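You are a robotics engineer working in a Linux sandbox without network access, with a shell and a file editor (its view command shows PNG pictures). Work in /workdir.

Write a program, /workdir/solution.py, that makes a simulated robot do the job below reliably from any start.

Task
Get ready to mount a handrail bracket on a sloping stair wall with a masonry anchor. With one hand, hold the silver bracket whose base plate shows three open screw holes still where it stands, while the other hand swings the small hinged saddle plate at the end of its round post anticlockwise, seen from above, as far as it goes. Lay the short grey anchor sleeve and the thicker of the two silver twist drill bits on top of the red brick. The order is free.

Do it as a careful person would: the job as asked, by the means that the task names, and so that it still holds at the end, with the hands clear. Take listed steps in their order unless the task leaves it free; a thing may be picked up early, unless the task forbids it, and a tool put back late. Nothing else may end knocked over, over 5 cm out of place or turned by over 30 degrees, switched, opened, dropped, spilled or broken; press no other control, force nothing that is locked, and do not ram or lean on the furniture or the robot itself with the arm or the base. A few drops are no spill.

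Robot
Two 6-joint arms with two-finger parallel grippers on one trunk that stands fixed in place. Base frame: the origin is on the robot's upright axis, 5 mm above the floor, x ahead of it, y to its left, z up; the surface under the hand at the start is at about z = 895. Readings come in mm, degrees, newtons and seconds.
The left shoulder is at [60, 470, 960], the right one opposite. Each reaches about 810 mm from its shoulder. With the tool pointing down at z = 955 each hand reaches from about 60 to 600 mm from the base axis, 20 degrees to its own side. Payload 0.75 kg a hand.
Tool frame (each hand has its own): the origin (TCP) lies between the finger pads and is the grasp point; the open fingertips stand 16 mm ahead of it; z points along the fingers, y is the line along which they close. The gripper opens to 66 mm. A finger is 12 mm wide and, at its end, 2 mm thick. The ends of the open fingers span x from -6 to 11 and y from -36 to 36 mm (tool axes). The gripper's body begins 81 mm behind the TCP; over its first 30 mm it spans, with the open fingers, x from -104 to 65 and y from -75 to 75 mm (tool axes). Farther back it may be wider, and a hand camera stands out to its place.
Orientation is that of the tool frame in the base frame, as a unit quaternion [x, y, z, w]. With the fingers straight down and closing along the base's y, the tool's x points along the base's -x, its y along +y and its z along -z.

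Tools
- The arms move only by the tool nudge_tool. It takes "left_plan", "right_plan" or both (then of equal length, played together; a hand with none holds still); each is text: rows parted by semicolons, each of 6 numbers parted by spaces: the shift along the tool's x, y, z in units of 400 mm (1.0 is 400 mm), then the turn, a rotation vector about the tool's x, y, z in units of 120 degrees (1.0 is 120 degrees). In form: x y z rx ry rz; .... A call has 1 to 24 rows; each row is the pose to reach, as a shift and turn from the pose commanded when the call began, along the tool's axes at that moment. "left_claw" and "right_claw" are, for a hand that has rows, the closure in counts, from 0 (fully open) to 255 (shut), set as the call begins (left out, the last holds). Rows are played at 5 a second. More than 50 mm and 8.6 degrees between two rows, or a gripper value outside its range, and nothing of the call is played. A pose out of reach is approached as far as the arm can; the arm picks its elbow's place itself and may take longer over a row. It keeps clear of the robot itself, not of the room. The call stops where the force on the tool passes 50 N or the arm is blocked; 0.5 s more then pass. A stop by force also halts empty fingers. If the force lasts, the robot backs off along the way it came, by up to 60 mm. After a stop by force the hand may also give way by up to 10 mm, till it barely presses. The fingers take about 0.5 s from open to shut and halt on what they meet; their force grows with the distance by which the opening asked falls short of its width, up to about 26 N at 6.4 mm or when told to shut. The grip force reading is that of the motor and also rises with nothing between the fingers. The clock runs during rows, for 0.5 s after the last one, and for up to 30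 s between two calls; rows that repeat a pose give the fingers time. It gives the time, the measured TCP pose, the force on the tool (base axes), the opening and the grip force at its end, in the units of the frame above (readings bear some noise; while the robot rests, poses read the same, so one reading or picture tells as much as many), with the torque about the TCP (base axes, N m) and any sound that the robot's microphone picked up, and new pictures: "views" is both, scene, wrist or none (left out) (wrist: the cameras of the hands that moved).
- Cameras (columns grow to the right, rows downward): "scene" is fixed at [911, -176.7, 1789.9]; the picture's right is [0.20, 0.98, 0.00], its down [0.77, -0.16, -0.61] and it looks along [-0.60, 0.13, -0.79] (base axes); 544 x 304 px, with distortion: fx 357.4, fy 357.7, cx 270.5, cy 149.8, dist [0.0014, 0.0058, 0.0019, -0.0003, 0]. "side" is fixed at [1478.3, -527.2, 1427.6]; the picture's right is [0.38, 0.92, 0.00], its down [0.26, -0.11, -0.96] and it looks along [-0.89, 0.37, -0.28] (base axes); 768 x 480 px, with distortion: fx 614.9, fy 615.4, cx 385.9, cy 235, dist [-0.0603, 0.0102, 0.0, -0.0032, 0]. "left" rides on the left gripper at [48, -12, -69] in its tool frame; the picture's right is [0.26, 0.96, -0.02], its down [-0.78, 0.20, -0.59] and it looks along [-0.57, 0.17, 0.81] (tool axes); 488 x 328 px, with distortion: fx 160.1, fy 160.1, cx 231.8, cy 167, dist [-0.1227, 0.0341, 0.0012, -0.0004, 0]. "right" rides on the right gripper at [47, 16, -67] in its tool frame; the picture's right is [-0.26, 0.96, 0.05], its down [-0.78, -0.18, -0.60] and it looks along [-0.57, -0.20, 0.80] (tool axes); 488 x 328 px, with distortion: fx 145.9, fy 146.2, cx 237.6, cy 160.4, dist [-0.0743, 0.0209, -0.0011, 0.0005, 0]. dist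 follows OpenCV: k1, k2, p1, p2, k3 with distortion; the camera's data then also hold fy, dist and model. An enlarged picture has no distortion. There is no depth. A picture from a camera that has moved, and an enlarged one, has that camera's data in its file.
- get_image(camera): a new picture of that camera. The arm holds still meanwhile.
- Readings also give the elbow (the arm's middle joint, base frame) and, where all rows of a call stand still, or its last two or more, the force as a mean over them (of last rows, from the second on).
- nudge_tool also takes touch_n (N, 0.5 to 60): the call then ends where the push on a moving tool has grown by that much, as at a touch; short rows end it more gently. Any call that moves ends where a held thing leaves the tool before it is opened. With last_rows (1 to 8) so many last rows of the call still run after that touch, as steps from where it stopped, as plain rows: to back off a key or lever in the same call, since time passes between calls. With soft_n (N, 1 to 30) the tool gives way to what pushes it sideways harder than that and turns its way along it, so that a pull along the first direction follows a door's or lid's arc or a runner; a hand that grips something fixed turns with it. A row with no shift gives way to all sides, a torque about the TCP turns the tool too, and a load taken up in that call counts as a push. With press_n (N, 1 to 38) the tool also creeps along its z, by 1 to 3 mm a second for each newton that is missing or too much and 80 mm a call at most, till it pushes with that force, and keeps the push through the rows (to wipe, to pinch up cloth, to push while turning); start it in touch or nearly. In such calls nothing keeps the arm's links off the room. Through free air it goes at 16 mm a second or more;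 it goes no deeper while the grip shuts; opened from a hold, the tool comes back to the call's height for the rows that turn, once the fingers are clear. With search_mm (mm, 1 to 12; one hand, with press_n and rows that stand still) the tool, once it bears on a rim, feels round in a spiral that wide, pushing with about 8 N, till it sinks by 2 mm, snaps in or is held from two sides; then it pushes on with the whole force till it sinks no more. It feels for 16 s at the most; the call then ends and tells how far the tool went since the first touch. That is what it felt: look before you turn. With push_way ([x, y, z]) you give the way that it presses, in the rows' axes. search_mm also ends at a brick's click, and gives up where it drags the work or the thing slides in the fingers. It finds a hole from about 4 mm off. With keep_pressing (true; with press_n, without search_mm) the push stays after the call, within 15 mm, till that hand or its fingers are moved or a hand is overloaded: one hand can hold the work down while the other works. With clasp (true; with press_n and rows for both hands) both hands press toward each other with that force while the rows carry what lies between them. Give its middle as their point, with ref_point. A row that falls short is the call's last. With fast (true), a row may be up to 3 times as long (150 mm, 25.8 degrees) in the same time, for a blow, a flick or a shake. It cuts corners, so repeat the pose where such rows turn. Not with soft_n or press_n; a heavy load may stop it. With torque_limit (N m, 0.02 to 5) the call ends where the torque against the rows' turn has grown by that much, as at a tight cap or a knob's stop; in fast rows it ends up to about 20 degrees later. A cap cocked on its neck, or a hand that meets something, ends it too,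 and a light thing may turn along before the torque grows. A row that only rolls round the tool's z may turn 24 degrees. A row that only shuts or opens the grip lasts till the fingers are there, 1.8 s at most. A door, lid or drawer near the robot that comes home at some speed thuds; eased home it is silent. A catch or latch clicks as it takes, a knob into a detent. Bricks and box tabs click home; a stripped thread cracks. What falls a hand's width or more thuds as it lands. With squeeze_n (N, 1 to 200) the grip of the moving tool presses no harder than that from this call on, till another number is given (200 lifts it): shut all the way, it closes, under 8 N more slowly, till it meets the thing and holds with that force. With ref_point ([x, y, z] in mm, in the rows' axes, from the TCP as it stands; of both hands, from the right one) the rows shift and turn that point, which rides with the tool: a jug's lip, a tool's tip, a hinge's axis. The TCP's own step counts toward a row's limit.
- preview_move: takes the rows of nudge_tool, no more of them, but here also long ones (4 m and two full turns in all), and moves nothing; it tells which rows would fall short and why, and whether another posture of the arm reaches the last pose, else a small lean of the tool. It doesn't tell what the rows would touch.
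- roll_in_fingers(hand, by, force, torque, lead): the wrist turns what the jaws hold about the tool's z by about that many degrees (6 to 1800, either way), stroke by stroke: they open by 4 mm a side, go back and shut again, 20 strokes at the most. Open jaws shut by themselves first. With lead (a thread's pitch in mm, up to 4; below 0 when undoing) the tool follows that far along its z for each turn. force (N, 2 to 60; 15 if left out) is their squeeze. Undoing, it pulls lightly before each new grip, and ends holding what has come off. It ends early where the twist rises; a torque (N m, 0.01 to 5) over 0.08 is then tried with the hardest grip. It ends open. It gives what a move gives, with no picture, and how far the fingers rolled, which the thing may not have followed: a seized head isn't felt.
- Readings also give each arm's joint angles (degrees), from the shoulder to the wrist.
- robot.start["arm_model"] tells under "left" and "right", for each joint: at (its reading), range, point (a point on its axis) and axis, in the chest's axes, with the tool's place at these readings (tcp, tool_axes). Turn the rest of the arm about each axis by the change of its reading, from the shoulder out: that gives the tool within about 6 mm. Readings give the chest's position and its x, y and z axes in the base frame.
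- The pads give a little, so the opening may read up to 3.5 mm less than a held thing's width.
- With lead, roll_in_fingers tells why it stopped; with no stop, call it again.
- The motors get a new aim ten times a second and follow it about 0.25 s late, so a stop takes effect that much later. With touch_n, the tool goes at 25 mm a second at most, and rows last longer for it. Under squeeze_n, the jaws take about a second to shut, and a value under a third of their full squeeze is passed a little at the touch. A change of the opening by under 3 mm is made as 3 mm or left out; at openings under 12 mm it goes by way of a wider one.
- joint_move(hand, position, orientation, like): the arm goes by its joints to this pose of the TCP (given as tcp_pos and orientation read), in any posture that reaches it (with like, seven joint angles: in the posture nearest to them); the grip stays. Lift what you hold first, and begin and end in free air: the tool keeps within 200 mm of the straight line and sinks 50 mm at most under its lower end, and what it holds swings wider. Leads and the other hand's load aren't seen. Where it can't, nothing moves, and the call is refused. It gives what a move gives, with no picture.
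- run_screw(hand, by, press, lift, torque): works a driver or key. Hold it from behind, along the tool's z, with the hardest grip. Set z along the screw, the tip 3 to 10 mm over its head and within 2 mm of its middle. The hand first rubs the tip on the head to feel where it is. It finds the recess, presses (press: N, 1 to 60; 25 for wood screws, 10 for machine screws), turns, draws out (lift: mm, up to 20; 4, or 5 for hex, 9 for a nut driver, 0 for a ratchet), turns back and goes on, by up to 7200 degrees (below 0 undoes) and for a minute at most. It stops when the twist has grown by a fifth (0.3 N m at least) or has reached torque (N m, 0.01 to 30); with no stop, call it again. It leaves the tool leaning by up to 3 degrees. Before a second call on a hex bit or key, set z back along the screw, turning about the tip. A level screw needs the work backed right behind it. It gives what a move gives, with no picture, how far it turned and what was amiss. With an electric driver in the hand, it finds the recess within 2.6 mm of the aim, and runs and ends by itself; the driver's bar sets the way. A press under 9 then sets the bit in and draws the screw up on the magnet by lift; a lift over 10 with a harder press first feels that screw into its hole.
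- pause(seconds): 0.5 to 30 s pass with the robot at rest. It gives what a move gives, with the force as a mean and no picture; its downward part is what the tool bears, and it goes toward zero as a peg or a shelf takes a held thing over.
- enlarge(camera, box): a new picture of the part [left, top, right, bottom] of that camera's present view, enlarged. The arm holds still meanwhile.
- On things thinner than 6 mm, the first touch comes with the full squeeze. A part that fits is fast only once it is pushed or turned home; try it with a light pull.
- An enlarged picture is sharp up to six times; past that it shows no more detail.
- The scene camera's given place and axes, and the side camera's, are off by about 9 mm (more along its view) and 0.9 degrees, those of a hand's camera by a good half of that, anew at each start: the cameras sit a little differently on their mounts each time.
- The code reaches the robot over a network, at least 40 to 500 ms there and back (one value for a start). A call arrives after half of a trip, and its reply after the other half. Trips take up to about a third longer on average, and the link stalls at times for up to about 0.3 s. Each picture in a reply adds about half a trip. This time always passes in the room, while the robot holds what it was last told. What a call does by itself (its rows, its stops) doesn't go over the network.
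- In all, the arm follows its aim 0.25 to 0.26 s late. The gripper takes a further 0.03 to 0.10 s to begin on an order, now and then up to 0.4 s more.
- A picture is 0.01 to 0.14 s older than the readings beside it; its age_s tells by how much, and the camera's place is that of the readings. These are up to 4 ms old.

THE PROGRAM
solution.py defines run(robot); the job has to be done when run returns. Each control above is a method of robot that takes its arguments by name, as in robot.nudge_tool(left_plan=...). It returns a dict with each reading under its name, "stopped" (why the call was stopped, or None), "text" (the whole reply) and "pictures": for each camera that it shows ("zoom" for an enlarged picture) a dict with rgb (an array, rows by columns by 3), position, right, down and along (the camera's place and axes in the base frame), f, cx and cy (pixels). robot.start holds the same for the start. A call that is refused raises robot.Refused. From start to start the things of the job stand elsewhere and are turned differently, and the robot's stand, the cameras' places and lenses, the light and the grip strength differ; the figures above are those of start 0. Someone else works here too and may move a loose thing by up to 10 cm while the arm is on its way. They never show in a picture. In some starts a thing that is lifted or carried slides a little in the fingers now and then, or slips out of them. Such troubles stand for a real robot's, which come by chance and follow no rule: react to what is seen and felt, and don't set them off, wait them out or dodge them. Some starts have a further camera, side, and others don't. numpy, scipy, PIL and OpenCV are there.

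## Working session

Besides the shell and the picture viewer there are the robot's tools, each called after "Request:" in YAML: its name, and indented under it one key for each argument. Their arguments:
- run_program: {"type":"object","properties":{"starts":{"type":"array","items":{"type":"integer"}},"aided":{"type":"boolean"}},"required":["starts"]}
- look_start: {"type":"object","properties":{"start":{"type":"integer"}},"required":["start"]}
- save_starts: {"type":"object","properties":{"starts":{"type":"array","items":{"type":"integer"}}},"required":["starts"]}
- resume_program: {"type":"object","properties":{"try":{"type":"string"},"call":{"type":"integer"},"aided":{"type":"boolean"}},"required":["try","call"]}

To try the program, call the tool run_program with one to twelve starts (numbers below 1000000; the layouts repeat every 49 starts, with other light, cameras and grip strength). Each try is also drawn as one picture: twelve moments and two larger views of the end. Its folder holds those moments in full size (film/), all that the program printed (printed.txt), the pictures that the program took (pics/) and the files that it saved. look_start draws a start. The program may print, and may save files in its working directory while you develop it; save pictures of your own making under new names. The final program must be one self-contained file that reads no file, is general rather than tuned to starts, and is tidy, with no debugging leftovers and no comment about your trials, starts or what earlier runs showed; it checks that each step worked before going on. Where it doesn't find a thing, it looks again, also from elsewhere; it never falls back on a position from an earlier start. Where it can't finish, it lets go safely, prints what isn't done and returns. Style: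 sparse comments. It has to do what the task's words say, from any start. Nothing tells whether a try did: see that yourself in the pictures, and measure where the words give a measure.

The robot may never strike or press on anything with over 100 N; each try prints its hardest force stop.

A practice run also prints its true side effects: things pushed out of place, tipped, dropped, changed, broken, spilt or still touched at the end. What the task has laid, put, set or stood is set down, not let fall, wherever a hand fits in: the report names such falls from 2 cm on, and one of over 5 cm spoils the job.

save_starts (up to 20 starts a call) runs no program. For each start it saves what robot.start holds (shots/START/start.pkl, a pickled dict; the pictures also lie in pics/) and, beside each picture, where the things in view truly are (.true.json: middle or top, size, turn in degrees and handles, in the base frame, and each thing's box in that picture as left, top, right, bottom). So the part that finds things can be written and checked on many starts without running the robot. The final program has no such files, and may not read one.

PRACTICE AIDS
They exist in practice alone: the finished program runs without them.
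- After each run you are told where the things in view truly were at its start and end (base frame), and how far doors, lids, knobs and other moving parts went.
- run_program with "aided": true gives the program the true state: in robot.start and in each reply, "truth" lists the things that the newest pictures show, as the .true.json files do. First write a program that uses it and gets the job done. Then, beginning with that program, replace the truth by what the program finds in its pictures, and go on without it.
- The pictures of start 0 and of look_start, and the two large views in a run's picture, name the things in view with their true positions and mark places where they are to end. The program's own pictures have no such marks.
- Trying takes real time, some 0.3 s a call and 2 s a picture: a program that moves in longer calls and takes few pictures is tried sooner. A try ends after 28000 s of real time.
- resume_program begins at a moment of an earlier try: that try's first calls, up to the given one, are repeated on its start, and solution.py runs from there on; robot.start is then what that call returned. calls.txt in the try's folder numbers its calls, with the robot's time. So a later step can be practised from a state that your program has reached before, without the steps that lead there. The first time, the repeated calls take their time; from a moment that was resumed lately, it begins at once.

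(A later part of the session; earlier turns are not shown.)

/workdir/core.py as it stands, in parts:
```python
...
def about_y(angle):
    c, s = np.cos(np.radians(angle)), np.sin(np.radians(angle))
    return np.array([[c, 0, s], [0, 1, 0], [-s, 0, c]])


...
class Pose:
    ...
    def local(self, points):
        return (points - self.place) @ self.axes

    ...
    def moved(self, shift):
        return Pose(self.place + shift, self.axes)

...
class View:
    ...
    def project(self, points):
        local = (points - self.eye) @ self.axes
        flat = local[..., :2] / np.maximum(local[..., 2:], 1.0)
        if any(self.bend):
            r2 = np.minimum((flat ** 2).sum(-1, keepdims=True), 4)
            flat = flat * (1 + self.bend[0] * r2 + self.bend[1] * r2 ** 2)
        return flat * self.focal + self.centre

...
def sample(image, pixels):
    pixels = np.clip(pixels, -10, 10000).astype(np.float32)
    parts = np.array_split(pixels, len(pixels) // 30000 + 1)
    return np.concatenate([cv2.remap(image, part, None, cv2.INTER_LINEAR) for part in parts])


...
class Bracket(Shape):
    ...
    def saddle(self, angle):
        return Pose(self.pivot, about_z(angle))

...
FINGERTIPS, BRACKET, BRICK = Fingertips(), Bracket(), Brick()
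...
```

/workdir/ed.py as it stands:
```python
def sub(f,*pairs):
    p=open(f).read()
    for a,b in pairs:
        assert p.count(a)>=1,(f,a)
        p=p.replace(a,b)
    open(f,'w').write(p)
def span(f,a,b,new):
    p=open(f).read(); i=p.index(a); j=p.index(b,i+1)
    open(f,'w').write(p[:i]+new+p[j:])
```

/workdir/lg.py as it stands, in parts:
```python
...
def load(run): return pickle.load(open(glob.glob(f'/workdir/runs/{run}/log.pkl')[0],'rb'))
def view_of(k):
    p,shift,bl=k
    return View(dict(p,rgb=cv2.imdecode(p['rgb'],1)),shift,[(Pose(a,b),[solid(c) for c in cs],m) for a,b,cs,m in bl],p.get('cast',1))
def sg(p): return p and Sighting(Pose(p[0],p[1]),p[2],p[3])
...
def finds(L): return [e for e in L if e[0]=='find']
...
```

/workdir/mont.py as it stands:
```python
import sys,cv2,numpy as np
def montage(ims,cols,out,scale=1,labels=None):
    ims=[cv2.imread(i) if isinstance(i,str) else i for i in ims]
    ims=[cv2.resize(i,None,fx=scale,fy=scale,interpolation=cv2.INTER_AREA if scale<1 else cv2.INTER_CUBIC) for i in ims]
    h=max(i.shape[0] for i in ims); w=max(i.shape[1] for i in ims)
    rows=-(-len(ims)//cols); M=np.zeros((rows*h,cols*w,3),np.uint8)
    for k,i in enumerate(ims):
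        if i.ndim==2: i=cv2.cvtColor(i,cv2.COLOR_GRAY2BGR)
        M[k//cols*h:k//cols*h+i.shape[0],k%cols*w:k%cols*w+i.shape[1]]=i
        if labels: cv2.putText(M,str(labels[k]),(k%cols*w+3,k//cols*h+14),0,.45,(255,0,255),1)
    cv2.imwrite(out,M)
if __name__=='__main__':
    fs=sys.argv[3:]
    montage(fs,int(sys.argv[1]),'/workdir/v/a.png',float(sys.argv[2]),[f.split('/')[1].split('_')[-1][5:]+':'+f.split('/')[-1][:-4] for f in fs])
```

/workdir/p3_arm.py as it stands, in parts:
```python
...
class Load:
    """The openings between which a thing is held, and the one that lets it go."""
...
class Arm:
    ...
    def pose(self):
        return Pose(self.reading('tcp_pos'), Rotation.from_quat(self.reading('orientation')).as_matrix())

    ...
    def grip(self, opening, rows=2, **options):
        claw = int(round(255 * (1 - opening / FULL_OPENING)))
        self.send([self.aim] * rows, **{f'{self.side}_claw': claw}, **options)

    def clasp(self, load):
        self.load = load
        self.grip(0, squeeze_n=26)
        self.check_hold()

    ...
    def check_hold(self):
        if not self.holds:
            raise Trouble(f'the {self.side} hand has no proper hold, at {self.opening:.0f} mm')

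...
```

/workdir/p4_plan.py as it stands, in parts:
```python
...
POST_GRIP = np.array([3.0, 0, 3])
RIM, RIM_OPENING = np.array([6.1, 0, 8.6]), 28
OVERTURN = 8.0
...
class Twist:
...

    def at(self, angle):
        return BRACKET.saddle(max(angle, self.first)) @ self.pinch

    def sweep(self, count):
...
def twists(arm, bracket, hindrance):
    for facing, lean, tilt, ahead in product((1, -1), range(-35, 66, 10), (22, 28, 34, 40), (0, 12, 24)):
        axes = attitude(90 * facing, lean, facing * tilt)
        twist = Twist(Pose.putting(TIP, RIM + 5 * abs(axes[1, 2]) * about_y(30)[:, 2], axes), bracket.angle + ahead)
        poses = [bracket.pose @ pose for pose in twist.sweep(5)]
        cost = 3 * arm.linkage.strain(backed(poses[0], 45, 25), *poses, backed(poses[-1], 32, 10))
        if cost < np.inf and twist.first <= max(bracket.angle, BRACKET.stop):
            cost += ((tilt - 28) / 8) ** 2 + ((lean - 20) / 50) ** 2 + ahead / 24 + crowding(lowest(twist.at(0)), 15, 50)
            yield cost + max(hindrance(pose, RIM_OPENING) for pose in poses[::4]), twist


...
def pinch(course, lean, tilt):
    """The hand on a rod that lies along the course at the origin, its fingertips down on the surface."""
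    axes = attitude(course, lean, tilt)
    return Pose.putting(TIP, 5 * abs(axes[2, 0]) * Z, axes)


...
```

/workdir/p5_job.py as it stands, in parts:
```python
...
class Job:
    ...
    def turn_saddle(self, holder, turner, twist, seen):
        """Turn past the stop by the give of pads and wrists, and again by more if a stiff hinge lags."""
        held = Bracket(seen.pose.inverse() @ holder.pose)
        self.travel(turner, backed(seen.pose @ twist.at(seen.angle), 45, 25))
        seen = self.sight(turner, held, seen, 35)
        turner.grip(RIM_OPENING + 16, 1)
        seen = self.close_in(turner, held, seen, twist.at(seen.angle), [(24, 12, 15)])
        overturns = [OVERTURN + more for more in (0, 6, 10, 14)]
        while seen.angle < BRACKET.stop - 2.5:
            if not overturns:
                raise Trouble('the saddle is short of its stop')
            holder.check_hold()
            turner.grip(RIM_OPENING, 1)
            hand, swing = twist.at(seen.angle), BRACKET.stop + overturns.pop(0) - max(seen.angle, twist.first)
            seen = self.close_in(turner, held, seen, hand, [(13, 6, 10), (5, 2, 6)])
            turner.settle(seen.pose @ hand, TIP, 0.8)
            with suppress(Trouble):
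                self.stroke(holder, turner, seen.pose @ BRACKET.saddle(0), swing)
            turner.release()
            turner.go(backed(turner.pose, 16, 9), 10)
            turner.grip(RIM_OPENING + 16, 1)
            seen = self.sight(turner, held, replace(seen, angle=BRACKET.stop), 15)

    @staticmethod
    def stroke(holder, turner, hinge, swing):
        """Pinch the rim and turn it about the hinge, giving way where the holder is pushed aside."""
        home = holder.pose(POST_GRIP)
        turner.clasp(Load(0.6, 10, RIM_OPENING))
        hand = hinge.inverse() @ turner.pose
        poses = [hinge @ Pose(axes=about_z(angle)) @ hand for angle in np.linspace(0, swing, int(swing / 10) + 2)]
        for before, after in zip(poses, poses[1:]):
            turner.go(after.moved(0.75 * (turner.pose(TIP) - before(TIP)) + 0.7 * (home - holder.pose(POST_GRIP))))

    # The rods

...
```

```bash
cd /workdir && cat st.py; ls runs | tr '\n' ' '
```

```text
# st.py 24.83 [a b]: per clasp: hand in true hinge frame, widths during the stroke
from lg import *
n,s=sys.argv[1].split('.'); L=load('%03d_start%s'%(int(n),s)); a,b=[int(v) for v in sys.argv[2:4]] or (0,9999); T={}; on=None; o=''
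I=lambda v:','.join('%d'%round(x) for x in v)
for e in L:
    if e[0]!='call': continue
    T.update({t['name']:t for t in e[4].get('truth') or []})
    if not a<=e[1]<=b or e[2]!='nudge_tool' or 'bracket saddle' not in T: continue
    R=e[4]; s=T['bracket saddle']; z=unit(np.array(s['axis'])); x=about_z(T['bare handrail bracket']['yaw']+90)[:,0]; x=unit(x-z*(x@z)); B=Pose(s['pivot'],np.column_stack([x,np.cross(z,x),z]))
    for k in('left','right'):
        if k+'_plan' not in e[3]: continue
        h=B.inverse()@Pose(R[k+'_tcp_pos'],Rotation.from_quat(R[k+'_orientation']).as_matrix())
        if e[3].get(k+'_claw')==255 and size(h.place)<60: on=k; o+='\n%d %s tip %s z %s g%.0f:'%(e[1],k[0],I(h(TIP)),I(100*h.axes[:,2]),R[k+'_grip_force'])
        elif k+'_claw' in e[3] and on==k: on=None
        if on==k: o+=' w%.1f j%.0f a%.0f |'%(R[k+'_gripper_width'],(heading(h.axes[:,1])+45)%180-45,s['now'])
print(o.strip())
003_start1 003_start8 004_start0 005_start1 005_start16 005_start5 006_start2 007_start0 008_start1 008_start24 008_start5 009_start18 009_start2 009_start24 009_start32 010_start18 010_start2 010_start32 010_start6 011_start18 011_start2 011_start6 012_start18 012_start6 013_start18 013_start6 014_start11 014_start3 014_start34 014_start36 015_start13 015_start29 015_start34 015_start36 016_start16 016_start29 016_start36 016_start7 017_start16 017_start36 017_start7 018_start1 018_start16 018_start24 018_start30 018_start36 018_start9 019_start16 019_start24 019_start36 019_start9 020_start16 020_start27 020_start32 020_start9 021_start18 022_start27 023_start16 023_start27 023_start32 023_start9 024_start50 024_start52 024_start55 024_start60 024_start66 024_start67 024_start83 024_start85 
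```

```bash
cd /workdir && for r in 19.16 19.24 19.36 19.9 20.27 20.32 23.16 23.27 23.32 23.9 24.50 24.52 24.55 24.60 24.66 24.67 24.83 24.85; do echo "== $r"; python3 st.py $r | cut -c1-200; done
```

```text
== 19.16
41 r tip 8,-2,7 z -41,-43,-80 g32: w1.6 j3 a0 | w1.6 j7 a3 | w1.6 j17 a13 | w1.6 j26 a22 | w1.6 j36 a31 | w1.8 j45 a40 |
== 19.24
28 r tip -37,6,-7 z 40,72,-56 g21: w15.4 j81 a0 | w15.4 j82 a0 |
50 l tip 9,7,17 z 1,-81,-58 g33: w1.9 j24 a22 | w1.9 j31 a30 | w1.9 j38 a37 | w1.9 j43 a40 |
== 19.36
21 r tip -45,18,-2 z 1,93,-37 g24: w12.2 j84 a0 | w11.8 j85 a0 |
37 l tip 10,2,6 z 6,-75,-66 g25: w5.4 j25 a0 | w5.8 j32 a6 | w6.1 j40 a12 | w6.4 j48 a17 |
52 l tip 9,2,6 z 4,-76,-65 g31: w2.9 j24 a17 | w2.6 j34 a27 | w2.9 j44 a36 | w3.5 j53 a40 |
== 19.9
22 l tip -26,8,-12 z 58,34,-74 g22: w14.9 j88 a0 | w14.9 j88 a0 |
44 r tip 4,6,6 z -53,0,-85 g30: w1.7 j2 a0 | w1.7 j9 a7 | w1.7 j19 a16 | w1.7 j28 a24 | w1.7 j34 a31 | w1.9 j43 a40 |
== 20.27
20 l tip -19,-3,-25 z 68,6,-74 g22: w14.9 j86 a0 | w14.9 j86 a0 |
38 r tip 6,4,7 z -42,29,-86 g28: w1.8 j4 a-0 | w2.0 j11 a7 | w2.0 j22 a16 | w2.0 j31 a25 | w2.0 j39 a34 | w2.0 j45 a40 |
== 20.32
24 l tip -21,5,-18 z 55,47,-69 g22: w14.8 j91 a0 | w14.8 j91 a0 |
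42 r tip 8,12,4 z -52,29,-80 g22: w2.5 j1 a-0 | w2.2 j9 a8 | w2.2 j18 a17 | w2.2 j26 a26 | w2.0 j33 a34 | w2.0 j42 a40 |
== 23.16
29 l tip -48,10,4 z 44,75,-48 g22: w14.7 j100 a0 | w14.7 j100 a0 |
45 r tip 7,-2,7 z -42,-41,-81 g31: w1.8 j2 a0 | w1.9 j3 a0 | w1.9 j13 a10 | w1.9 j22 a19 | w1.9 j32 a29 | w1.9 j41 a38 |
65 r tip 7,5,6 z -8,-57,-82 g31: w1.6 j40 a38 | w1.8 j46 a40 | w3.1 j52 a40 |
== 23.27
21 l tip -17,-3,-23 z 68,5,-73 g21: w14.9 j85 a-0 | w14.9 j86 a-0 |
38 r tip 6,5,6 z -42,27,-87 g27: w2.2 j4 a-0 | w2.0 j12 a6 | w2.0 j22 a16 | w2.0 j31 a25 | w2.0 j40 a34 | w2.0 j46 a40 |
== 23.32
25 l tip -15,2,-16 z 73,42,-53 g22: w15.5 j90 a-0 | w15.5 j90 a-0 |
45 r tip 10,11,4 z -41,30,-86 g22: w2.0 j-1 a-0 | w2.0 j8 a8 | w2.0 j17 a17 | w2.0 j26 a26 | w2.0 j35 a35 | w2.0 j41 a40 |
== 23.9
22 l tip -21,8,-13 z 71,30,-63 g22: w14.9 j90 a-0 | w14.9 j90 a-0 |
41 r tip 4,7,6 z -54,-2,-84 g31: w1.7 j2 a0 | w1.7 j8 a6 | w1.7 j17 a14 | w1.7 j26 a23 | w1.7 j36 a32 | w1.7 j44 a40 |
== 24.50
25 l tip -23,-7,-9 z 74,-34,-58 g22: w14.9 j87 a0 | w14.9 j87 a0 |
44 r tip -2,1,6 z -46,60,-66 g31: w2.2 j13 a3 | w1.9 j19 a9 | w2.2 j27 a17 | w2.2 j36 a26 | w2.2 j43 a35 |
60 r tip -2,1,-2 z -69,36,-63 g30: w1.9 j39 a35 | w2.4 j47 a40 | w4.6 j55 a40 |
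== 24.52
22 l tip -23,1,-3 z 76,-19,-62 g21: w15.4 j90 a0 | w15.4 j89 a0 |
42 r tip 8,5,5 z -60,43,-68 g33: w1.3 j23 a25 | w1.1 j30 a32 | w1.1 j39 a40 | w1.7 j44 a40 |
== 24.55
30 l tip -25,3,0 z 76,-1,-65 g26: w15.2 j91 a-0 | w15.2 j91 a-0 |
45 r tip 6,1,3 z -41,28,-87 g28: w2.0 j0 a-1 | w1.8 j9 a8 | w1.8 j19 a17 | w1.8 j28 a26 | w1.8 j38 a36 | w2.2 j45 a40 |
== 24.60
59 l tip 4,5,2 z -15,-65,-75 g31: w1.8 j25 a22 | w1.8 j33 a30 | w1.8 j42 a38 | w2.2 j46 a40 |
== 24.66
37 l tip -20,-7,-18 z 71,-9,-70 g26: w14.8 j87 a-0 | w14.8 j87 a-0 |
55 r tip 5,11,6 z -36,42,-84 g26: w10.9 j-7 a-0 |
72 r tip 4,11,6 z -39,40,-83 g26: w10.6 j-3 a-0 |
86 r tip 9,5,9 z -40,42,-81 g26: w2.0 j-4 a-0 | w1.7 j5 a8 | w1.7 j16 a18 | w2.0 j26 a27 | w1.7 j36 a37 | w2.2 j43 a40 | w3.4 j49 a40 |
== 24.67
22 l tip -23,4,-7 z 76,27,-60 g23: w15.2 j90 a0 | w15.2 j90 a0 |
38 r tip 3,6,8 z -52,30,-80 g23: w2.2 j1 a-0 | w2.0 j9 a7 | w2.0 j19 a16 | w2.2 j28 a25 | w2.2 j38 a34 | w2.2 j46 a40 |
== 24.83
46 l tip 10,8,14 z 4,-76,-65 g26: w3.6 j23 a0 | w0.0 j32 a0 |
60 l tip 8,8,12 z -1,-79,-62 g25: w4.4 j19 a0 | w4.7 j20 a0 | w4.7 j26 a0 | w0.0 j44 a0 |
76 l tip 9,6,12 z -5,-80,-60 g25: w4.4 j16 a0 | w4.7 j18 a0 | w4.4 j19 a0 | w3.4 j20 a0 | w0.0 j32 a0 |
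95 l tip 8,7,9 z -6,-84,-54 g25: w3.6 j16 a0 | w2.9 j24 a0 | w0.0 j36 a0 |
153 l tip 8,15,18 z 9,-77,-63 g12: w0.0 j24 a0 |
169 l tip 9,9,13 z 0,-78,-62 g27: w3.9 j21 a0 | w2.1 j29 a0 | w0.0 j40 a0 |
188 l tip 9,6,13 z 3,-81,-58 g24: w4.7 j22 a1 | w0.0 j32 a1 |
204 l tip 10,8,13 z 6,-77,-63 g25: w4.2 j25 a1 | w0.0 j36 a1 |
238 r tip -51,19,3 z 41,82,-41 g22: w15.1 j97 a1 | w15.1 j97 a1 |
255 l tip 9,6,12 z -14,-72,-68 g33: w3.4 j11 a1 | w3.4 j18 a6 | w3.4 j24 a12 | w3.4 j31 a19 |
273 l tip 9,7,14 z -9,-66,-75 g33: w1.6 j24 a19 | w1.8 j29 a19 | w0.0 j38 a19 |
290 l tip 8,5,13 z -9,-66,-74 g33: w1.8 j24 a19 | w2.3 j31 a23 | w2.1 j40 a25 | w0.0 j49 a25 |
305 l tip 7,6,12 z -6,-66,-75 g33: w1.8 j26 a25 | w2.3 j33 a28 | w2.3 j43 a37 | w1.8 j46 a40 | w1.8 j48 a40 |
== 24.85
27 r tip -42,11,0 z 0,92,-40 g23: w13.2 j86 a0 | w13.2 j86 a0 |
46 l tip 9,4,7 z 15,-83,-54 g30: w3.6 j25 a8 | w2.8 j32 a24 | w2.8 j40 a32 | w2.8 j48 a40 |
```

```bash
cd /workdir && cat tr.py rel.py only_saddle.py trace.py lg.py; python3 rel.py 24.83 20 100 | cut -c1-160 | head -70
```

```text
# tr.py '017*' : true bracket motion per call: plate shift x,y | yaw, roll, pitch | angle
from lg import *
for d in sorted(glob.glob('runs/'+sys.argv[1])):
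    run=d.split('/')[-1]; p0=None; out=[]; last=None
    for e in load(run):
        if e[0]!='trace': continue
        b,s=e[2:4]; z=unit(np.array(s['axis'])); x=about_z(b['yaw']+90)[:,0]; x=unit(x-z*(x@z)); A=np.column_stack([x,np.cross(z,x),z])
        p0=p0 or Pose(b['centre'],A); r=turn_of(p0.axes.T@A); c=np.r_[p0.local(np.array(b['centre'])),r[2],r[0],r[1],s['now']]
        w=tuple(o<20 for o in e[4])
        if last is None or np.abs(c-last[0]).max()>2.4 or w!=last[1]:
            out.append('%d%s%d,%d,%d y%d r%d p%d a%d'%(e[1],':' if not any(w) else '=' if all(w) else '-',*np.round(c))); last=c,w
    print(run[4:],'|'.join(out[1:]))
# rel.py 16.36 a b : hand relative to seen bracket at each find
from lg import *
np.set_printoptions(precision=0,suppress=True,linewidth=200)
n,s=sys.argv[1].split('.'); L=load('%03d_start%s'%(int(n),s)); r=None
for e in L:
    if e[0]=='call':
        if 'left_tcp_pos' in e[4]: r=e[4]
        if e[2]=='enlarge': cam=e[3]['camera']
    if e[0]=='find' and e[2]=='bracket' and cam!='scene' and int(sys.argv[2])<=e[1]<=int(sys.argv[3]):
        p=Pose(r[cam+'_tcp_pos'],Rotation.from_quat(r[cam+'_orientation']).as_matrix()); b=sg(e[7]); h=b.pose.inverse()@p; w=r[cam+'_gripper_width']
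        print(e[1],cam[0],'s%.2f'%b.score,'grip',h(POST_GRIP),'tip',h(TIP),'z',(h.axes[:,2]*100),'x',h.axes[:,0]*100,'w%.0f'%w,'gaps',np.array([clearance(h,fingers(round(w)),Pose(),[q]) for q in BRACKET.solids]),'tilt',turn_of(b.pose.level().axes.T@b.pose.axes))


def _work(self):
    for arm in self.cell.arms:
        arm.calibrate()
    self.clear_away()
    self.attempt(BRACKET)
    return []
Job.work = _work


_play = Cell.play


def _traced(self, aims, **options):
    _play(self, aims, **options)
    s = _T.get('bracket saddle')
    if s and any(size(a.pose.place - s['pivot']) < 62 for a in aims) and (options or min(a.opening for a in self.arms) < 7 or len(next(iter(aims.values()))) > 1):
        u = self.scene.project(np.array(s['pivot'], float)).astype(int)
        r = _SPY._r.enlarge(camera='scene', box=[int(v) for v in (u[0] - 30, max(u[1] - 20, 0), u[0] + 40, u[1] + 40)])
        _T.update({t['name']: t for t in r.get('truth') or []})
        _LOG.append(('trace', _SPY.n, _T['bare handrail bracket'], _T['bracket saddle'], [a.opening for a in self.arms]))


Cell.play = _traced
import pickle,sys,glob
from core import *
from mont import montage
SH={s.name:s for s in(BRACKET,BRICK,SLEEVE,BIT)}
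_S={}
def solid(c):
    k=c.tobytes()
    if k not in _S: _S[k]=Solid(c)
    return _S[k]
def load(run): return pickle.load(open(glob.glob(f'/workdir/runs/{run}/log.pkl')[0],'rb'))
def view_of(k):
    p,shift,bl=k
    return View(dict(p,rgb=cv2.imdecode(p['rgb'],1)),shift,[(Pose(a,b),[solid(c) for c in cs],m) for a,b,cs,m in bl],p.get('cast',1))
def sg(p): return p and Sighting(Pose(p[0],p[1]),p[2],p[3])
def draw(view,shape,s,im=None,col=(0,255,0)):
    if im is None: im=np.ascontiguousarray(view.rgb[...,::-1]).astype(np.uint8)
    pts=s.pose(shape.shown_outline(view,s)[0]) if shape.bulky else shape.probes(view,s.pose,np.linspace(-1,1,12),[-1,1]).reshape(-1,3)
    for u in view.project(pts): cv2.circle(im,tuple(int(round(v)) for v in u),1,col,-1)
    return im
def finds(L): return [e for e in L if e[0]=='find']
if __name__=='__main__':
    L=load(sys.argv[1]); want=[int(a) for a in sys.argv[4:]]; ims=[];lab=[]
    for e in finds(L):
        if e[1] in want or not want:
            ims.append(draw(view_of(e[3]),SH[e[2]],sg(e[7]))); lab.append('%d %.2f'%(e[1],e[7][3]))
    montage(ims,int(sys.argv[2]),'v/a.png',float(sys.argv[3]),lab)
22 r s0.73 grip [25. -0. 65.] tip [28. 11. 58.] z [ 22.  84. -50.] x [ 98. -19.  11.] w66 gaps [24. 10. 21. 22.] tilt [ 2. -2.  0.]
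30 l s0.61 grip [ 44.  52. 147.] tip [ 45.  43. 138.] z [  8. -74. -67.] x [ 54. -53.  65.] w66 gaps [ 68.  64. 110.  42.] tilt [-1.  1.  0.]
33 l s0.67 grip [ 65.  29. 114.] tip [ 66.  19. 106.] z [  3. -75. -66.] x [ 52. -55.  65.] w44 gaps [32. 51. 87. 13.] tilt [-1.  1.  0.]
37 l s0.68 grip [ 67.  22. 100.] tip [67. 13. 92.] z [  4. -75. -66.] x [ 53. -54.  65.] w28 gaps [18. 42. 77.  4.] tilt [-2.  1.  0.]
40 l s0.70 grip [67. 16. 92.] tip [68.  6. 84.] z [  5. -75. -66.] x [ 53. -54.  66.] w28 gaps [ 9. 39. 68. -1.] tilt [-2.  1.  0.]
51 l s0.64 grip [ 66.  34. 107.] tip [68. 24. 98.] z [ 18. -73. -65.] x [ 58. -46.  68.] w44 gaps [27. 42. 81. 16.] tilt [-1.  2.  0.]
55 l s0.69 grip [ 67.  21. 100.] tip [67. 11. 91.] z [  4. -75. -66.] x [ 53. -55.  65.] w28 gaps [17. 41. 76.  2.] tilt [-1.  2.  0.]
58 l s0.69 grip [68. 17. 92.] tip [68.  7. 84.] z [  4. -75. -66.] x [ 53. -54.  65.] w28 gaps [10. 39. 68. -0.] tilt [-2.  2.  0.]
67 l s0.63 grip [ 58.  35. 104.] tip [63. 26. 96.] z [ 34. -72. -61.] x [ 67. -27.  69.] w44 gaps [27. 41. 77. 18.] tilt [ 1.  5. -0.]
71 l s0.70 grip [ 67.  20. 101.] tip [68. 11. 93.] z [  7. -74. -67.] x [ 53. -54.  66.] w28 gaps [17. 42. 78.  3.] tilt [ 0.  6. -0.]
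73 l s0.67 grip [67. 17. 90.] tip [67.  7. 82.] z [  4. -76. -65.] x [ 52. -54.  66.] w28 gaps [ 8. 38. 67. -1.] tilt [ 0.  6. -0.]
84 l s0.60 grip [57. 42. 95.] tip [62. 31. 91.] z [ 36. -89. -28.] x [60. -1. 80.] w44 gaps [25. 39. 61. 18.] tilt [26. 13. -3.]
87 l s0.64 grip [ 65.  24. 101.] tip [67. 14. 93.] z [  8. -76. -64.] x [ 52. -52.  68.] w28 gaps [19. 41. 77.  5.] tilt [27. 14. -3.]
89 l s0.68 grip [67. 17. 90.] tip [68.  7. 81.] z [  3. -76. -65.] x [ 52. -55.  66.] w28 gaps [ 8. 37. 66. -1.] tilt [27. 14. -3.]
```

```bash
cd /workdir && cat pk.py | head -20; python3 pk.py 3 1 24.83:22,30,84 24.60:40 24.85:22 19.24:22 2>&1 | tail -3; head -12 runs/024_start83/dev.txt
```

```text
# pk.py cols scale run:call,call ... raw zoom pictures of finds
from lg import *
ims=[];lab=[]
for a in sys.argv[3:]:
    r,cs=a.split(':'); n,s=r.split('.'); L=load('%03d_start%s'%(int(n),s)); want=[int(c) for c in cs.split(',')]
    for e in finds(L):
        if e[1] in want: 
            im=cv2.imdecode(e[3][0]['rgb'],1)[...,::-1]; k=min(488/im.shape[1],360/im.shape[0]); ims.append(cv2.resize(im,None,fx=k,fy=k)); lab.append('%s:%d'%(r,e[1]))
montage(ims,int(sys.argv[1]),'v/a.png',float(sys.argv[2]),lab)
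  5 brick   s0.79 d[-4  0  2] y-1 a0/0 0.7s
  9 bracket s0.59 d[ 5 -1  2] y0 a-0/-0 21.5s
 12 bracket s0.59 d[-6 18  7] y3 a-1/-0 1.3s
 14 bracket s0.66 d[-10  17   8] y3 a-2/-0 0.4s
 16 bracket s0.68 d[-11  17   7] y2 a0/-0 0.8s
 22 bracket s0.73 d[-11  17   7] y2 a-0/-0 0.6s
 30 bracket s0.61 d[-3  1  1] y-0 a1/0 0.5s
 33 bracket s0.67 d[-1  2  2] y0 a0/0 0.4s
 37 bracket s0.68 d[-1  2  2] y-0 a1/0 0.3s
 40 bracket s0.70 d[-1  2  2] y-0 a1/0 0.3s
 51 bracket s0.64 d[-3  3  3] y-1 a1/0 0.4s
 55 bracket s0.69 d[-2  3  4] y-0 a-0/0 0.3s
```

View /workdir/v/a.png

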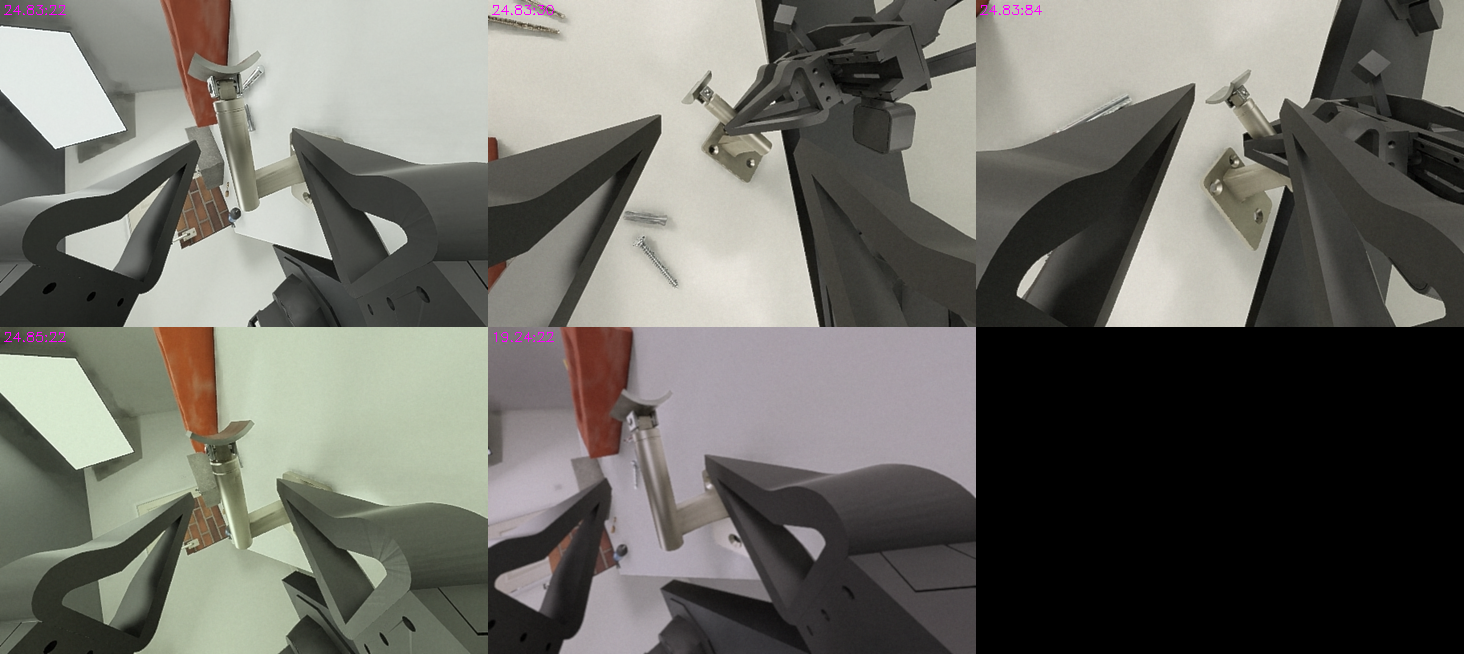

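```bash
cd /workdir && cat > t30.py <<'E'
# rectify views on a plane of the bracket: t30.py y0 run:calls
from lg import *
ims=[];lab=[]; y0=float(sys.argv[1])
for a in sys.argv[2:]:
    r,cs=a.split(':'); n,s=r.split('.'); L=load('%03d_start%s'%(int(n),s)); want=[int(c) for c in cs.split(',')]
    for e in finds(L):
        if e[1] in want:
            v=view_of(e[3]); b=sg(e[7]).pose; eye=b.local(v.eye); k=5
            xs=np.arange(-40,30,1/k); zs=np.arange(80,-5,-1/k); gx,gz=np.meshgrid(xs,zs)
            im=sample(v.rgb,v.project(b(np.dstack([gx,0*gx+y0*np.sign(eye[1]),gz])))).astype(np.uint8).copy()
            for x in range(-40,30,10):
                for z in range(0,80,10): cv2.circle(im,((x+40)*k,(80-z)*k),1+(x==0),(255,0,0),-1)
            ims.append(im); lab.append('%s:%d %s'%(r,e[1],np.round(eye).astype(int)))
montage(ims,4,'v/a.png',1,lab)
E
python3 t30.py 5 19.24:22 24.83:14,16,84
```

```text
(no output)
```

View /workdir/v/a.png

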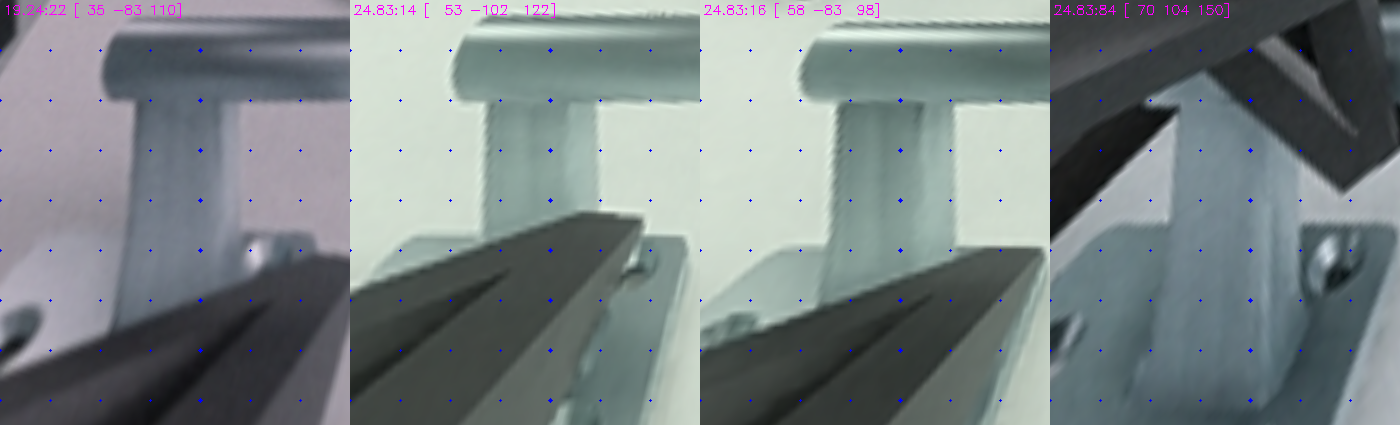

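```bash
cd /workdir && cp p5_job.py p5_v24.txt && cp p4_plan.py p4_v24.txt && python3 - <<'E'
from ed import *
sub('p3_arm.py',("""        self.load = load
        self.grip(0, squeeze_n=26)""","""        \"\"\"Shut with all force; naming a limit only makes the jaws go slowly.\"\"\"
        self.load = load
        self.grip(0, squeeze_n=60)"""))
sub('p4_plan.py',("""    def at(self, angle):
        return BRACKET.saddle(max(angle, self.first)) @ self.pinch
""","""    def at(self, angle, deeper=0.0):
        return BRACKET.saddle(max(angle, self.first)) @ self.pinch.moved(-deeper * RIM_SLOPE)
"""),("RIM, RIM_OPENING = np.array([6.1, 0, 8.6]), 28","RIM, RIM_SLOPE, RIM_OPENING = np.array([6.1, 0, 8.6]), about_y(30) @ Z, 28"),
("* about_y(30)[:, 2], axes)","* RIM_SLOPE, axes)"))
sub('p5_job.py',("overturns = [OVERTURN + more for more in (0, 6, 10, 14)]","overturns, deeper = [OVERTURN + more for more in (0, 6, 10, 14)], 0.0"),
("hand, swing = twist.at(seen.angle), BRACKET","hand, swing = twist.at(seen.angle, deeper), BRACKET"),
("""            with suppress(Trouble):
                self.stroke(holder, turner, seen.pose @ BRACKET.saddle(0), swing)
""","""            try:
                self.stroke(holder, turner, seen.pose @ BRACKET.saddle(0), swing)
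            except Trouble:
                # Empty jaws have missed or lost the rim; wide ones have caught the hinge below it.
                deeper += 2.0 * (turner.opening <= turner.load.thinnest) - 3.0 * (turner.opening >= turner.load.thickest)
"""),
("Load(0.6, 10, RIM_OPENING)","Load(0.6, 8, RIM_OPENING)"),
("""(home - holder.pose(POST_GRIP))))
""","""(home - holder.pose(POST_GRIP))))
            turner.check_hold()
"""))
E
./build.sh dev.py only_saddle.py trace.py
```

```text
(no output)
```

Request:
run_program:
  starts: [83,36,66]
  aided: true

```text
start 83: the program ran to its end; ended at 122 s after 124 calls; force stops 0; side effects: none; picture: runs/025_start83/film.png
truly, at the start (base frame, mm): bare handrail bracket middle [374.0, 144.0, 930.0], turned -132.0 degrees; bracket saddle middle [424.0, 100.0, 959.0], turned to -0.0 degrees (shut -40.0, open 40.0); lead anchor middle [468.0, 210.0, 898.0], turned -111.0 degrees; brick middle [610.0, 235.0, 925.0], turned -86.0 degrees; thick masonry bit middle [498.0, 186.0, 897.0], turned -27.0 degrees; drill speed slider middle [498.0, -434.0, 1136.0], slid to 0.0 (shut 0.0, open 12.0); hammer drill middle [505.0, -431.0, 1034.0], turned 112.0 degrees; drill direction switch middle [519.0, -426.0, 1073.0], slid to -0.0 (shut -5.0, open 5.0); drill trigger middle [536.0, -419.0, 1055.0], slid to -0.0 (shut 0.0, open 8.0); pointed pan-head screw middle [459.0, 255.0, 897.0], turned 30.0 degrees; drill mode collar middle [558.0, -410.0, 1103.0], turned to 45.0 degrees (shut 0.0, open 90.0); drill chuck middle [588.0, -397.0, 1103.0], turned to 0.0 degrees (shut 0.0, open 150.0); battery pack middle [526.0, -423.0, 918.0], turned 112.0 degrees; safety goggles middle [494.0, -638.0,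 925.0], turned 110.0 degrees; pack release button middle [580.0, -401.0, 912.0], turned to -0.0 degrees (shut 0.0, open 12.0); machine screw middle [558.0, 33.0, 897.0], turned 88.0 degrees
truly, at the end (base frame, mm): bare handrail bracket middle [371.0, 143.0, 930.0], turned -120.0 degrees; bracket saddle middle [429.0, 114.0, 959.0], turned to 40.0 degrees (shut -40.0, open 40.0); lead anchor middle [468.0, 210.0, 898.0], turned -111.0 degrees; brick middle [610.0, 235.0, 925.0], turned -86.0 degrees; thick masonry bit middle [498.0, 186.0, 897.0], turned -27.0 degrees; drill speed slider middle [498.0, -434.0, 1136.0], slid to 0.0 (shut 0.0, open 12.0); hammer drill middle [505.0, -431.0, 1034.0], turned 112.0 degrees; drill direction switch middle [519.0, -426.0, 1073.0], slid to -0.0 (shut -5.0, open 5.0); drill mode collar middle [558.0, -410.0, 1103.0], turned to 45.0 degrees (shut 0.0, open 90.0); drill trigger middle [536.0, -419.0, 1055.0], slid to -0.0 (shut 0.0, open 8.0); drill chuck middle [588.0, -397.0, 1103.0], turned to 0.0 degrees (shut 0.0, open 150.0); pointed pan-head screw middle [459.0, 255.0, 897.0], turned 30.0 degrees; battery pack middle [526.0, -423.0, 918.0], turned 112.0 degrees
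truly, parts that move: bracket saddle turns from -40 (shut) to 40 (open) degrees: -0 at the start, -0 to 40 on the way, 40 at the end; drill speed slider slides from 0 (shut) to 12 (open) mm: 0 at the start, 0 to 0 on the way, 0 at the end; drill direction switch slides from -5 (shut) to 5 (open) mm: -0 at the start, -0 to -0 on the way, -0 at the end; drill trigger slides from 0 (shut) to 8 (open) mm: -0 at the start, -0 to -0 on the way, -0 at the end; drill mode collar turns from 0 (shut) to 90 (open) degrees: 45 at the start, 45 to 45 on the way, 45 at the end; drill chuck turns from 0 (shut) to 150 (open) degrees: 0 at the start, 0 to 0 on the way, 0 at the end; pack release button turns from 0 (shut) to 12 (open) degrees: -0 at the start, -0 to -0 on the way, -0 at the end

start 36: the program ran to its end; ended at 172 s after 157 calls; force stops 0; side effects: none; picture: runs/025_start36/film.png
truly, at the start (base frame, mm): bare handrail bracket middle [382.0, 203.0, 932.0], turned -139.0 degrees; bracket saddle middle [425.0, 153.0, 961.0], turned to -0.0 degrees (shut -40.0, open 40.0); lead anchor middle [497.0, 291.0, 899.0], turned -118.0 degrees; brick middle [657.0, 283.0, 927.0], turned 92.0 degrees; thick masonry bit middle [525.0, 264.0, 899.0], turned -34.0 degrees; drill speed slider middle [472.0, -352.0, 1138.0], slid to 0.0 (shut 0.0, open 12.0); hammer drill middle [479.0, -350.0, 1035.0], turned 108.0 degrees; drill direction switch middle [494.0, -345.0, 1075.0], slid to -0.0 (shut -5.0, open 5.0); drill trigger middle [511.0, -340.0, 1057.0], slid to -0.0 (shut 0.0, open 8.0); drill mode collar middle [534.0, -332.0, 1105.0], turned to 45.0 degrees (shut 0.0, open 90.0); safety goggles middle [422.0, -553.0, 929.0], turned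 103.0 degrees; drill chuck middle [565.0, -321.0, 1105.0], turned to 0.0 degrees (shut 0.0, open 150.0); pointed pan-head screw middle [494.0, 337.0, 899.0], turned 23.0 degrees; battery pack middle [501.0, -343.0, 920.0], turned 108.0 degrees; pack release button middle [556.0, -324.0, 914.0], turned to -0.0 degrees (shut 0.0, open 12.0); machine screw middle [566.0, 105.0, 899.0], turned 81.0 degrees
truly, at the end (base frame, mm): bare handrail bracket middle [382.0, 205.0, 932.0], turned -139.0 degrees; bracket saddle middle [428.0, 158.0, 961.0], turned to 34.4 degrees (shut -40.0, open 40.0); lead anchor middle [497.0, 291.0, 899.0], turned -118.0 degrees; brick middle [657.0, 283.0, 927.0], turned 92.0 degrees; thick masonry bit middle [525.0, 264.0, 899.0], turned -34.0 degrees; drill speed slider middle [472.0, -352.0, 1138.0], slid to 0.0 (shut 0.0, open 12.0); hammer drill middle [479.0, -350.0, 1035.0], turned 108.0 degrees; drill direction switch middle [494.0, -345.0, 1075.0], slid to -0.0 (shut -5.0, open 5.0); drill trigger middle [511.0, -340.0, 1057.0], slid to -0.0 (shut 0.0, open 8.0); drill mode collar middle [534.0, -332.0, 1105.0], turned to 45.0 degrees (shut 0.0, open 90.0); drill chuck middle [565.0, -321.0, 1105.0], turned to 0.0 degrees (shut 0.0, open 150.0); battery pack middle [501.0, -343.0, 920.0], turned 108.0 degrees; pointed pan-head screw middle [494.0, 337.0, 899.0], turned 23.0 degrees; safety goggles middle [422.0, -553.0, 929.0], turned 103.0 degrees; pack release button middle [556.0, -324.0, 914.0], turned to -0.0 degrees (shut 0.0, open 12.0)
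truly, parts that move: bracket saddle turns from -40 (shut) to 40 (open) degrees: -0 at the start, -0 to 34.4 on the way, 34.4 at the end; drill speed slider slides from 0 (shut) to 12 (open) mm: 0 at the start, 0 to 0 on the way, 0 at the end; drill direction switch slides from -5 (shut) to 5 (open) mm: -0 at the start, -0 to -0 on the way, -0 at the end; drill trigger slides from 0 (shut) to 8 (open) mm: -0 at the start, -0 to -0 on the way, -0 at the end; drill mode collar turns from 0 (shut) to 90 (open) degrees: 45 at the start, 45 to 45 on the way, 45 at the end; drill chuck turns from 0 (shut) to 150 (open) degrees: 0 at the start, 0 to 0 on the way, 0 at the end; pack release button turns from 0 (shut) to 12 (open) degrees: -0 at the start, -0 to -0 on the way, -0 at the end
bracket: the saddle is short of its stop

start 66: the program ran to its end; ended at 133 s after 94 calls; force stops 0; side effects: none; picture: runs/025_start66/film.png
truly, at the start (base frame, mm): bare handrail bracket middle [446.0, 49.0, 944.0], turned -175.0 degrees; bracket saddle middle [452.0, -17.0, 973.0], turned to -0.0 degrees (shut -40.0, open 40.0); lead anchor middle [503.0, 207.0, 911.0], turned -120.0 degrees; brick middle [635.0, 214.0, 939.0], turned -106.0 degrees; thick masonry bit middle [530.0, 180.0, 911.0], turned -36.0 degrees; pointed pan-head screw middle [500.0, 253.0, 911.0], turned 22.0 degrees; concrete screw middle [550.0, -106.0, 911.0], turned -75.0 degrees; concrete screw middle [550.0, -115.0, 911.0], turned -70.0 degrees; concrete screw middle [549.0, -125.0, 911.0], turned -66.0 degrees; machine screw middle [557.0, -4.0, 910.0], turned 61.0 degrees; machine screw middle [566.0, 19.0, 910.0], turned 79.0 degrees; thin masonry bit middle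 [546.0, -227.0, 909.0], turned -67.0 degrees; drill speed slider middle [442.0, -436.0, 1150.0], slid to 0.0 (shut 0.0, open 12.0); hammer drill middle [449.0, -438.0, 1047.0], turned 77.0 degrees; drill trigger middle [481.0, -446.0, 1069.0], slid to -0.0 (shut 0.0, open 8.0); bracket cover plate middle [661.0, -106.0, 910.0], turned 3.0 degrees
truly, at the end (base frame, mm): bare handrail bracket middle [443.0, 49.0, 944.0], turned -172.0 degrees; bracket saddle middle [456.0, -15.0, 973.0], turned to 40.0 degrees (shut -40.0, open 40.0); lead anchor middle [503.0, 207.0, 911.0], turned -120.0 degrees; brick middle [635.0, 214.0, 939.0], turned -106.0 degrees; thick masonry bit middle [530.0, 180.0, 911.0], turned -36.0 degrees; drill speed slider middle [442.0, -436.0, 1150.0], slid to 0.0 (shut 0.0, open 12.0); hammer drill middle [449.0, -438.0, 1047.0], turned 77.0 degrees; drill trigger middle [481.0, -446.0, 1069.0], slid to -0.0 (shut 0.0, open 8.0); drill mode collar middle [505.0, -451.0, 1117.0], turned to 45.0 degrees (shut 0.0, open 90.0); drill chuck middle [537.0, -459.0, 1117.0], turned to 0.0 degrees (shut 0.0, open 150.0); battery pack middle [471.0, -443.0, 931.0], turned 77.0 degrees; pointed pan-head screw middle [500.0, 253.0, 911.0], turned 22.0 degrees; thin masonry bit middle [546.0, -227.0, 909.0], turned -67.0 degrees; safety goggles middle [402.0, -635.0, 941.0], turned 102.0 degrees
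truly, parts that move: bracket saddle turns from -40 (shut) to 40 (open) degrees: -0 at the start, -0 to 40 on the way, 40 at the end; drill speed slider slides from 0 (shut) to 12 (open) mm: 0 at the start, 0 to 0 on the way, 0 at the end; drill trigger slides from 0 (shut) to 8 (open) mm: -0 at the start, -0 to -0 on the way, -0 at the end; drill mode collar turns from 0 (shut) to 90 (open) degrees: 45 at the start, 45 to 45 on the way, 45 at the end; drill chuck turns from 0 (shut) to 150 (open) degrees: 0 at the start, 0 to 0 on the way, 0 at the end; pack release button turns from 0 (shut) to 12 (open) degrees: -0 at the start, -0 to -0 on the way, -0 at the end; drill direction switch slides from -5 (shut) to 5 (open) mm: -0 at the start, -0 to -0 on the way, -0 at the end
```

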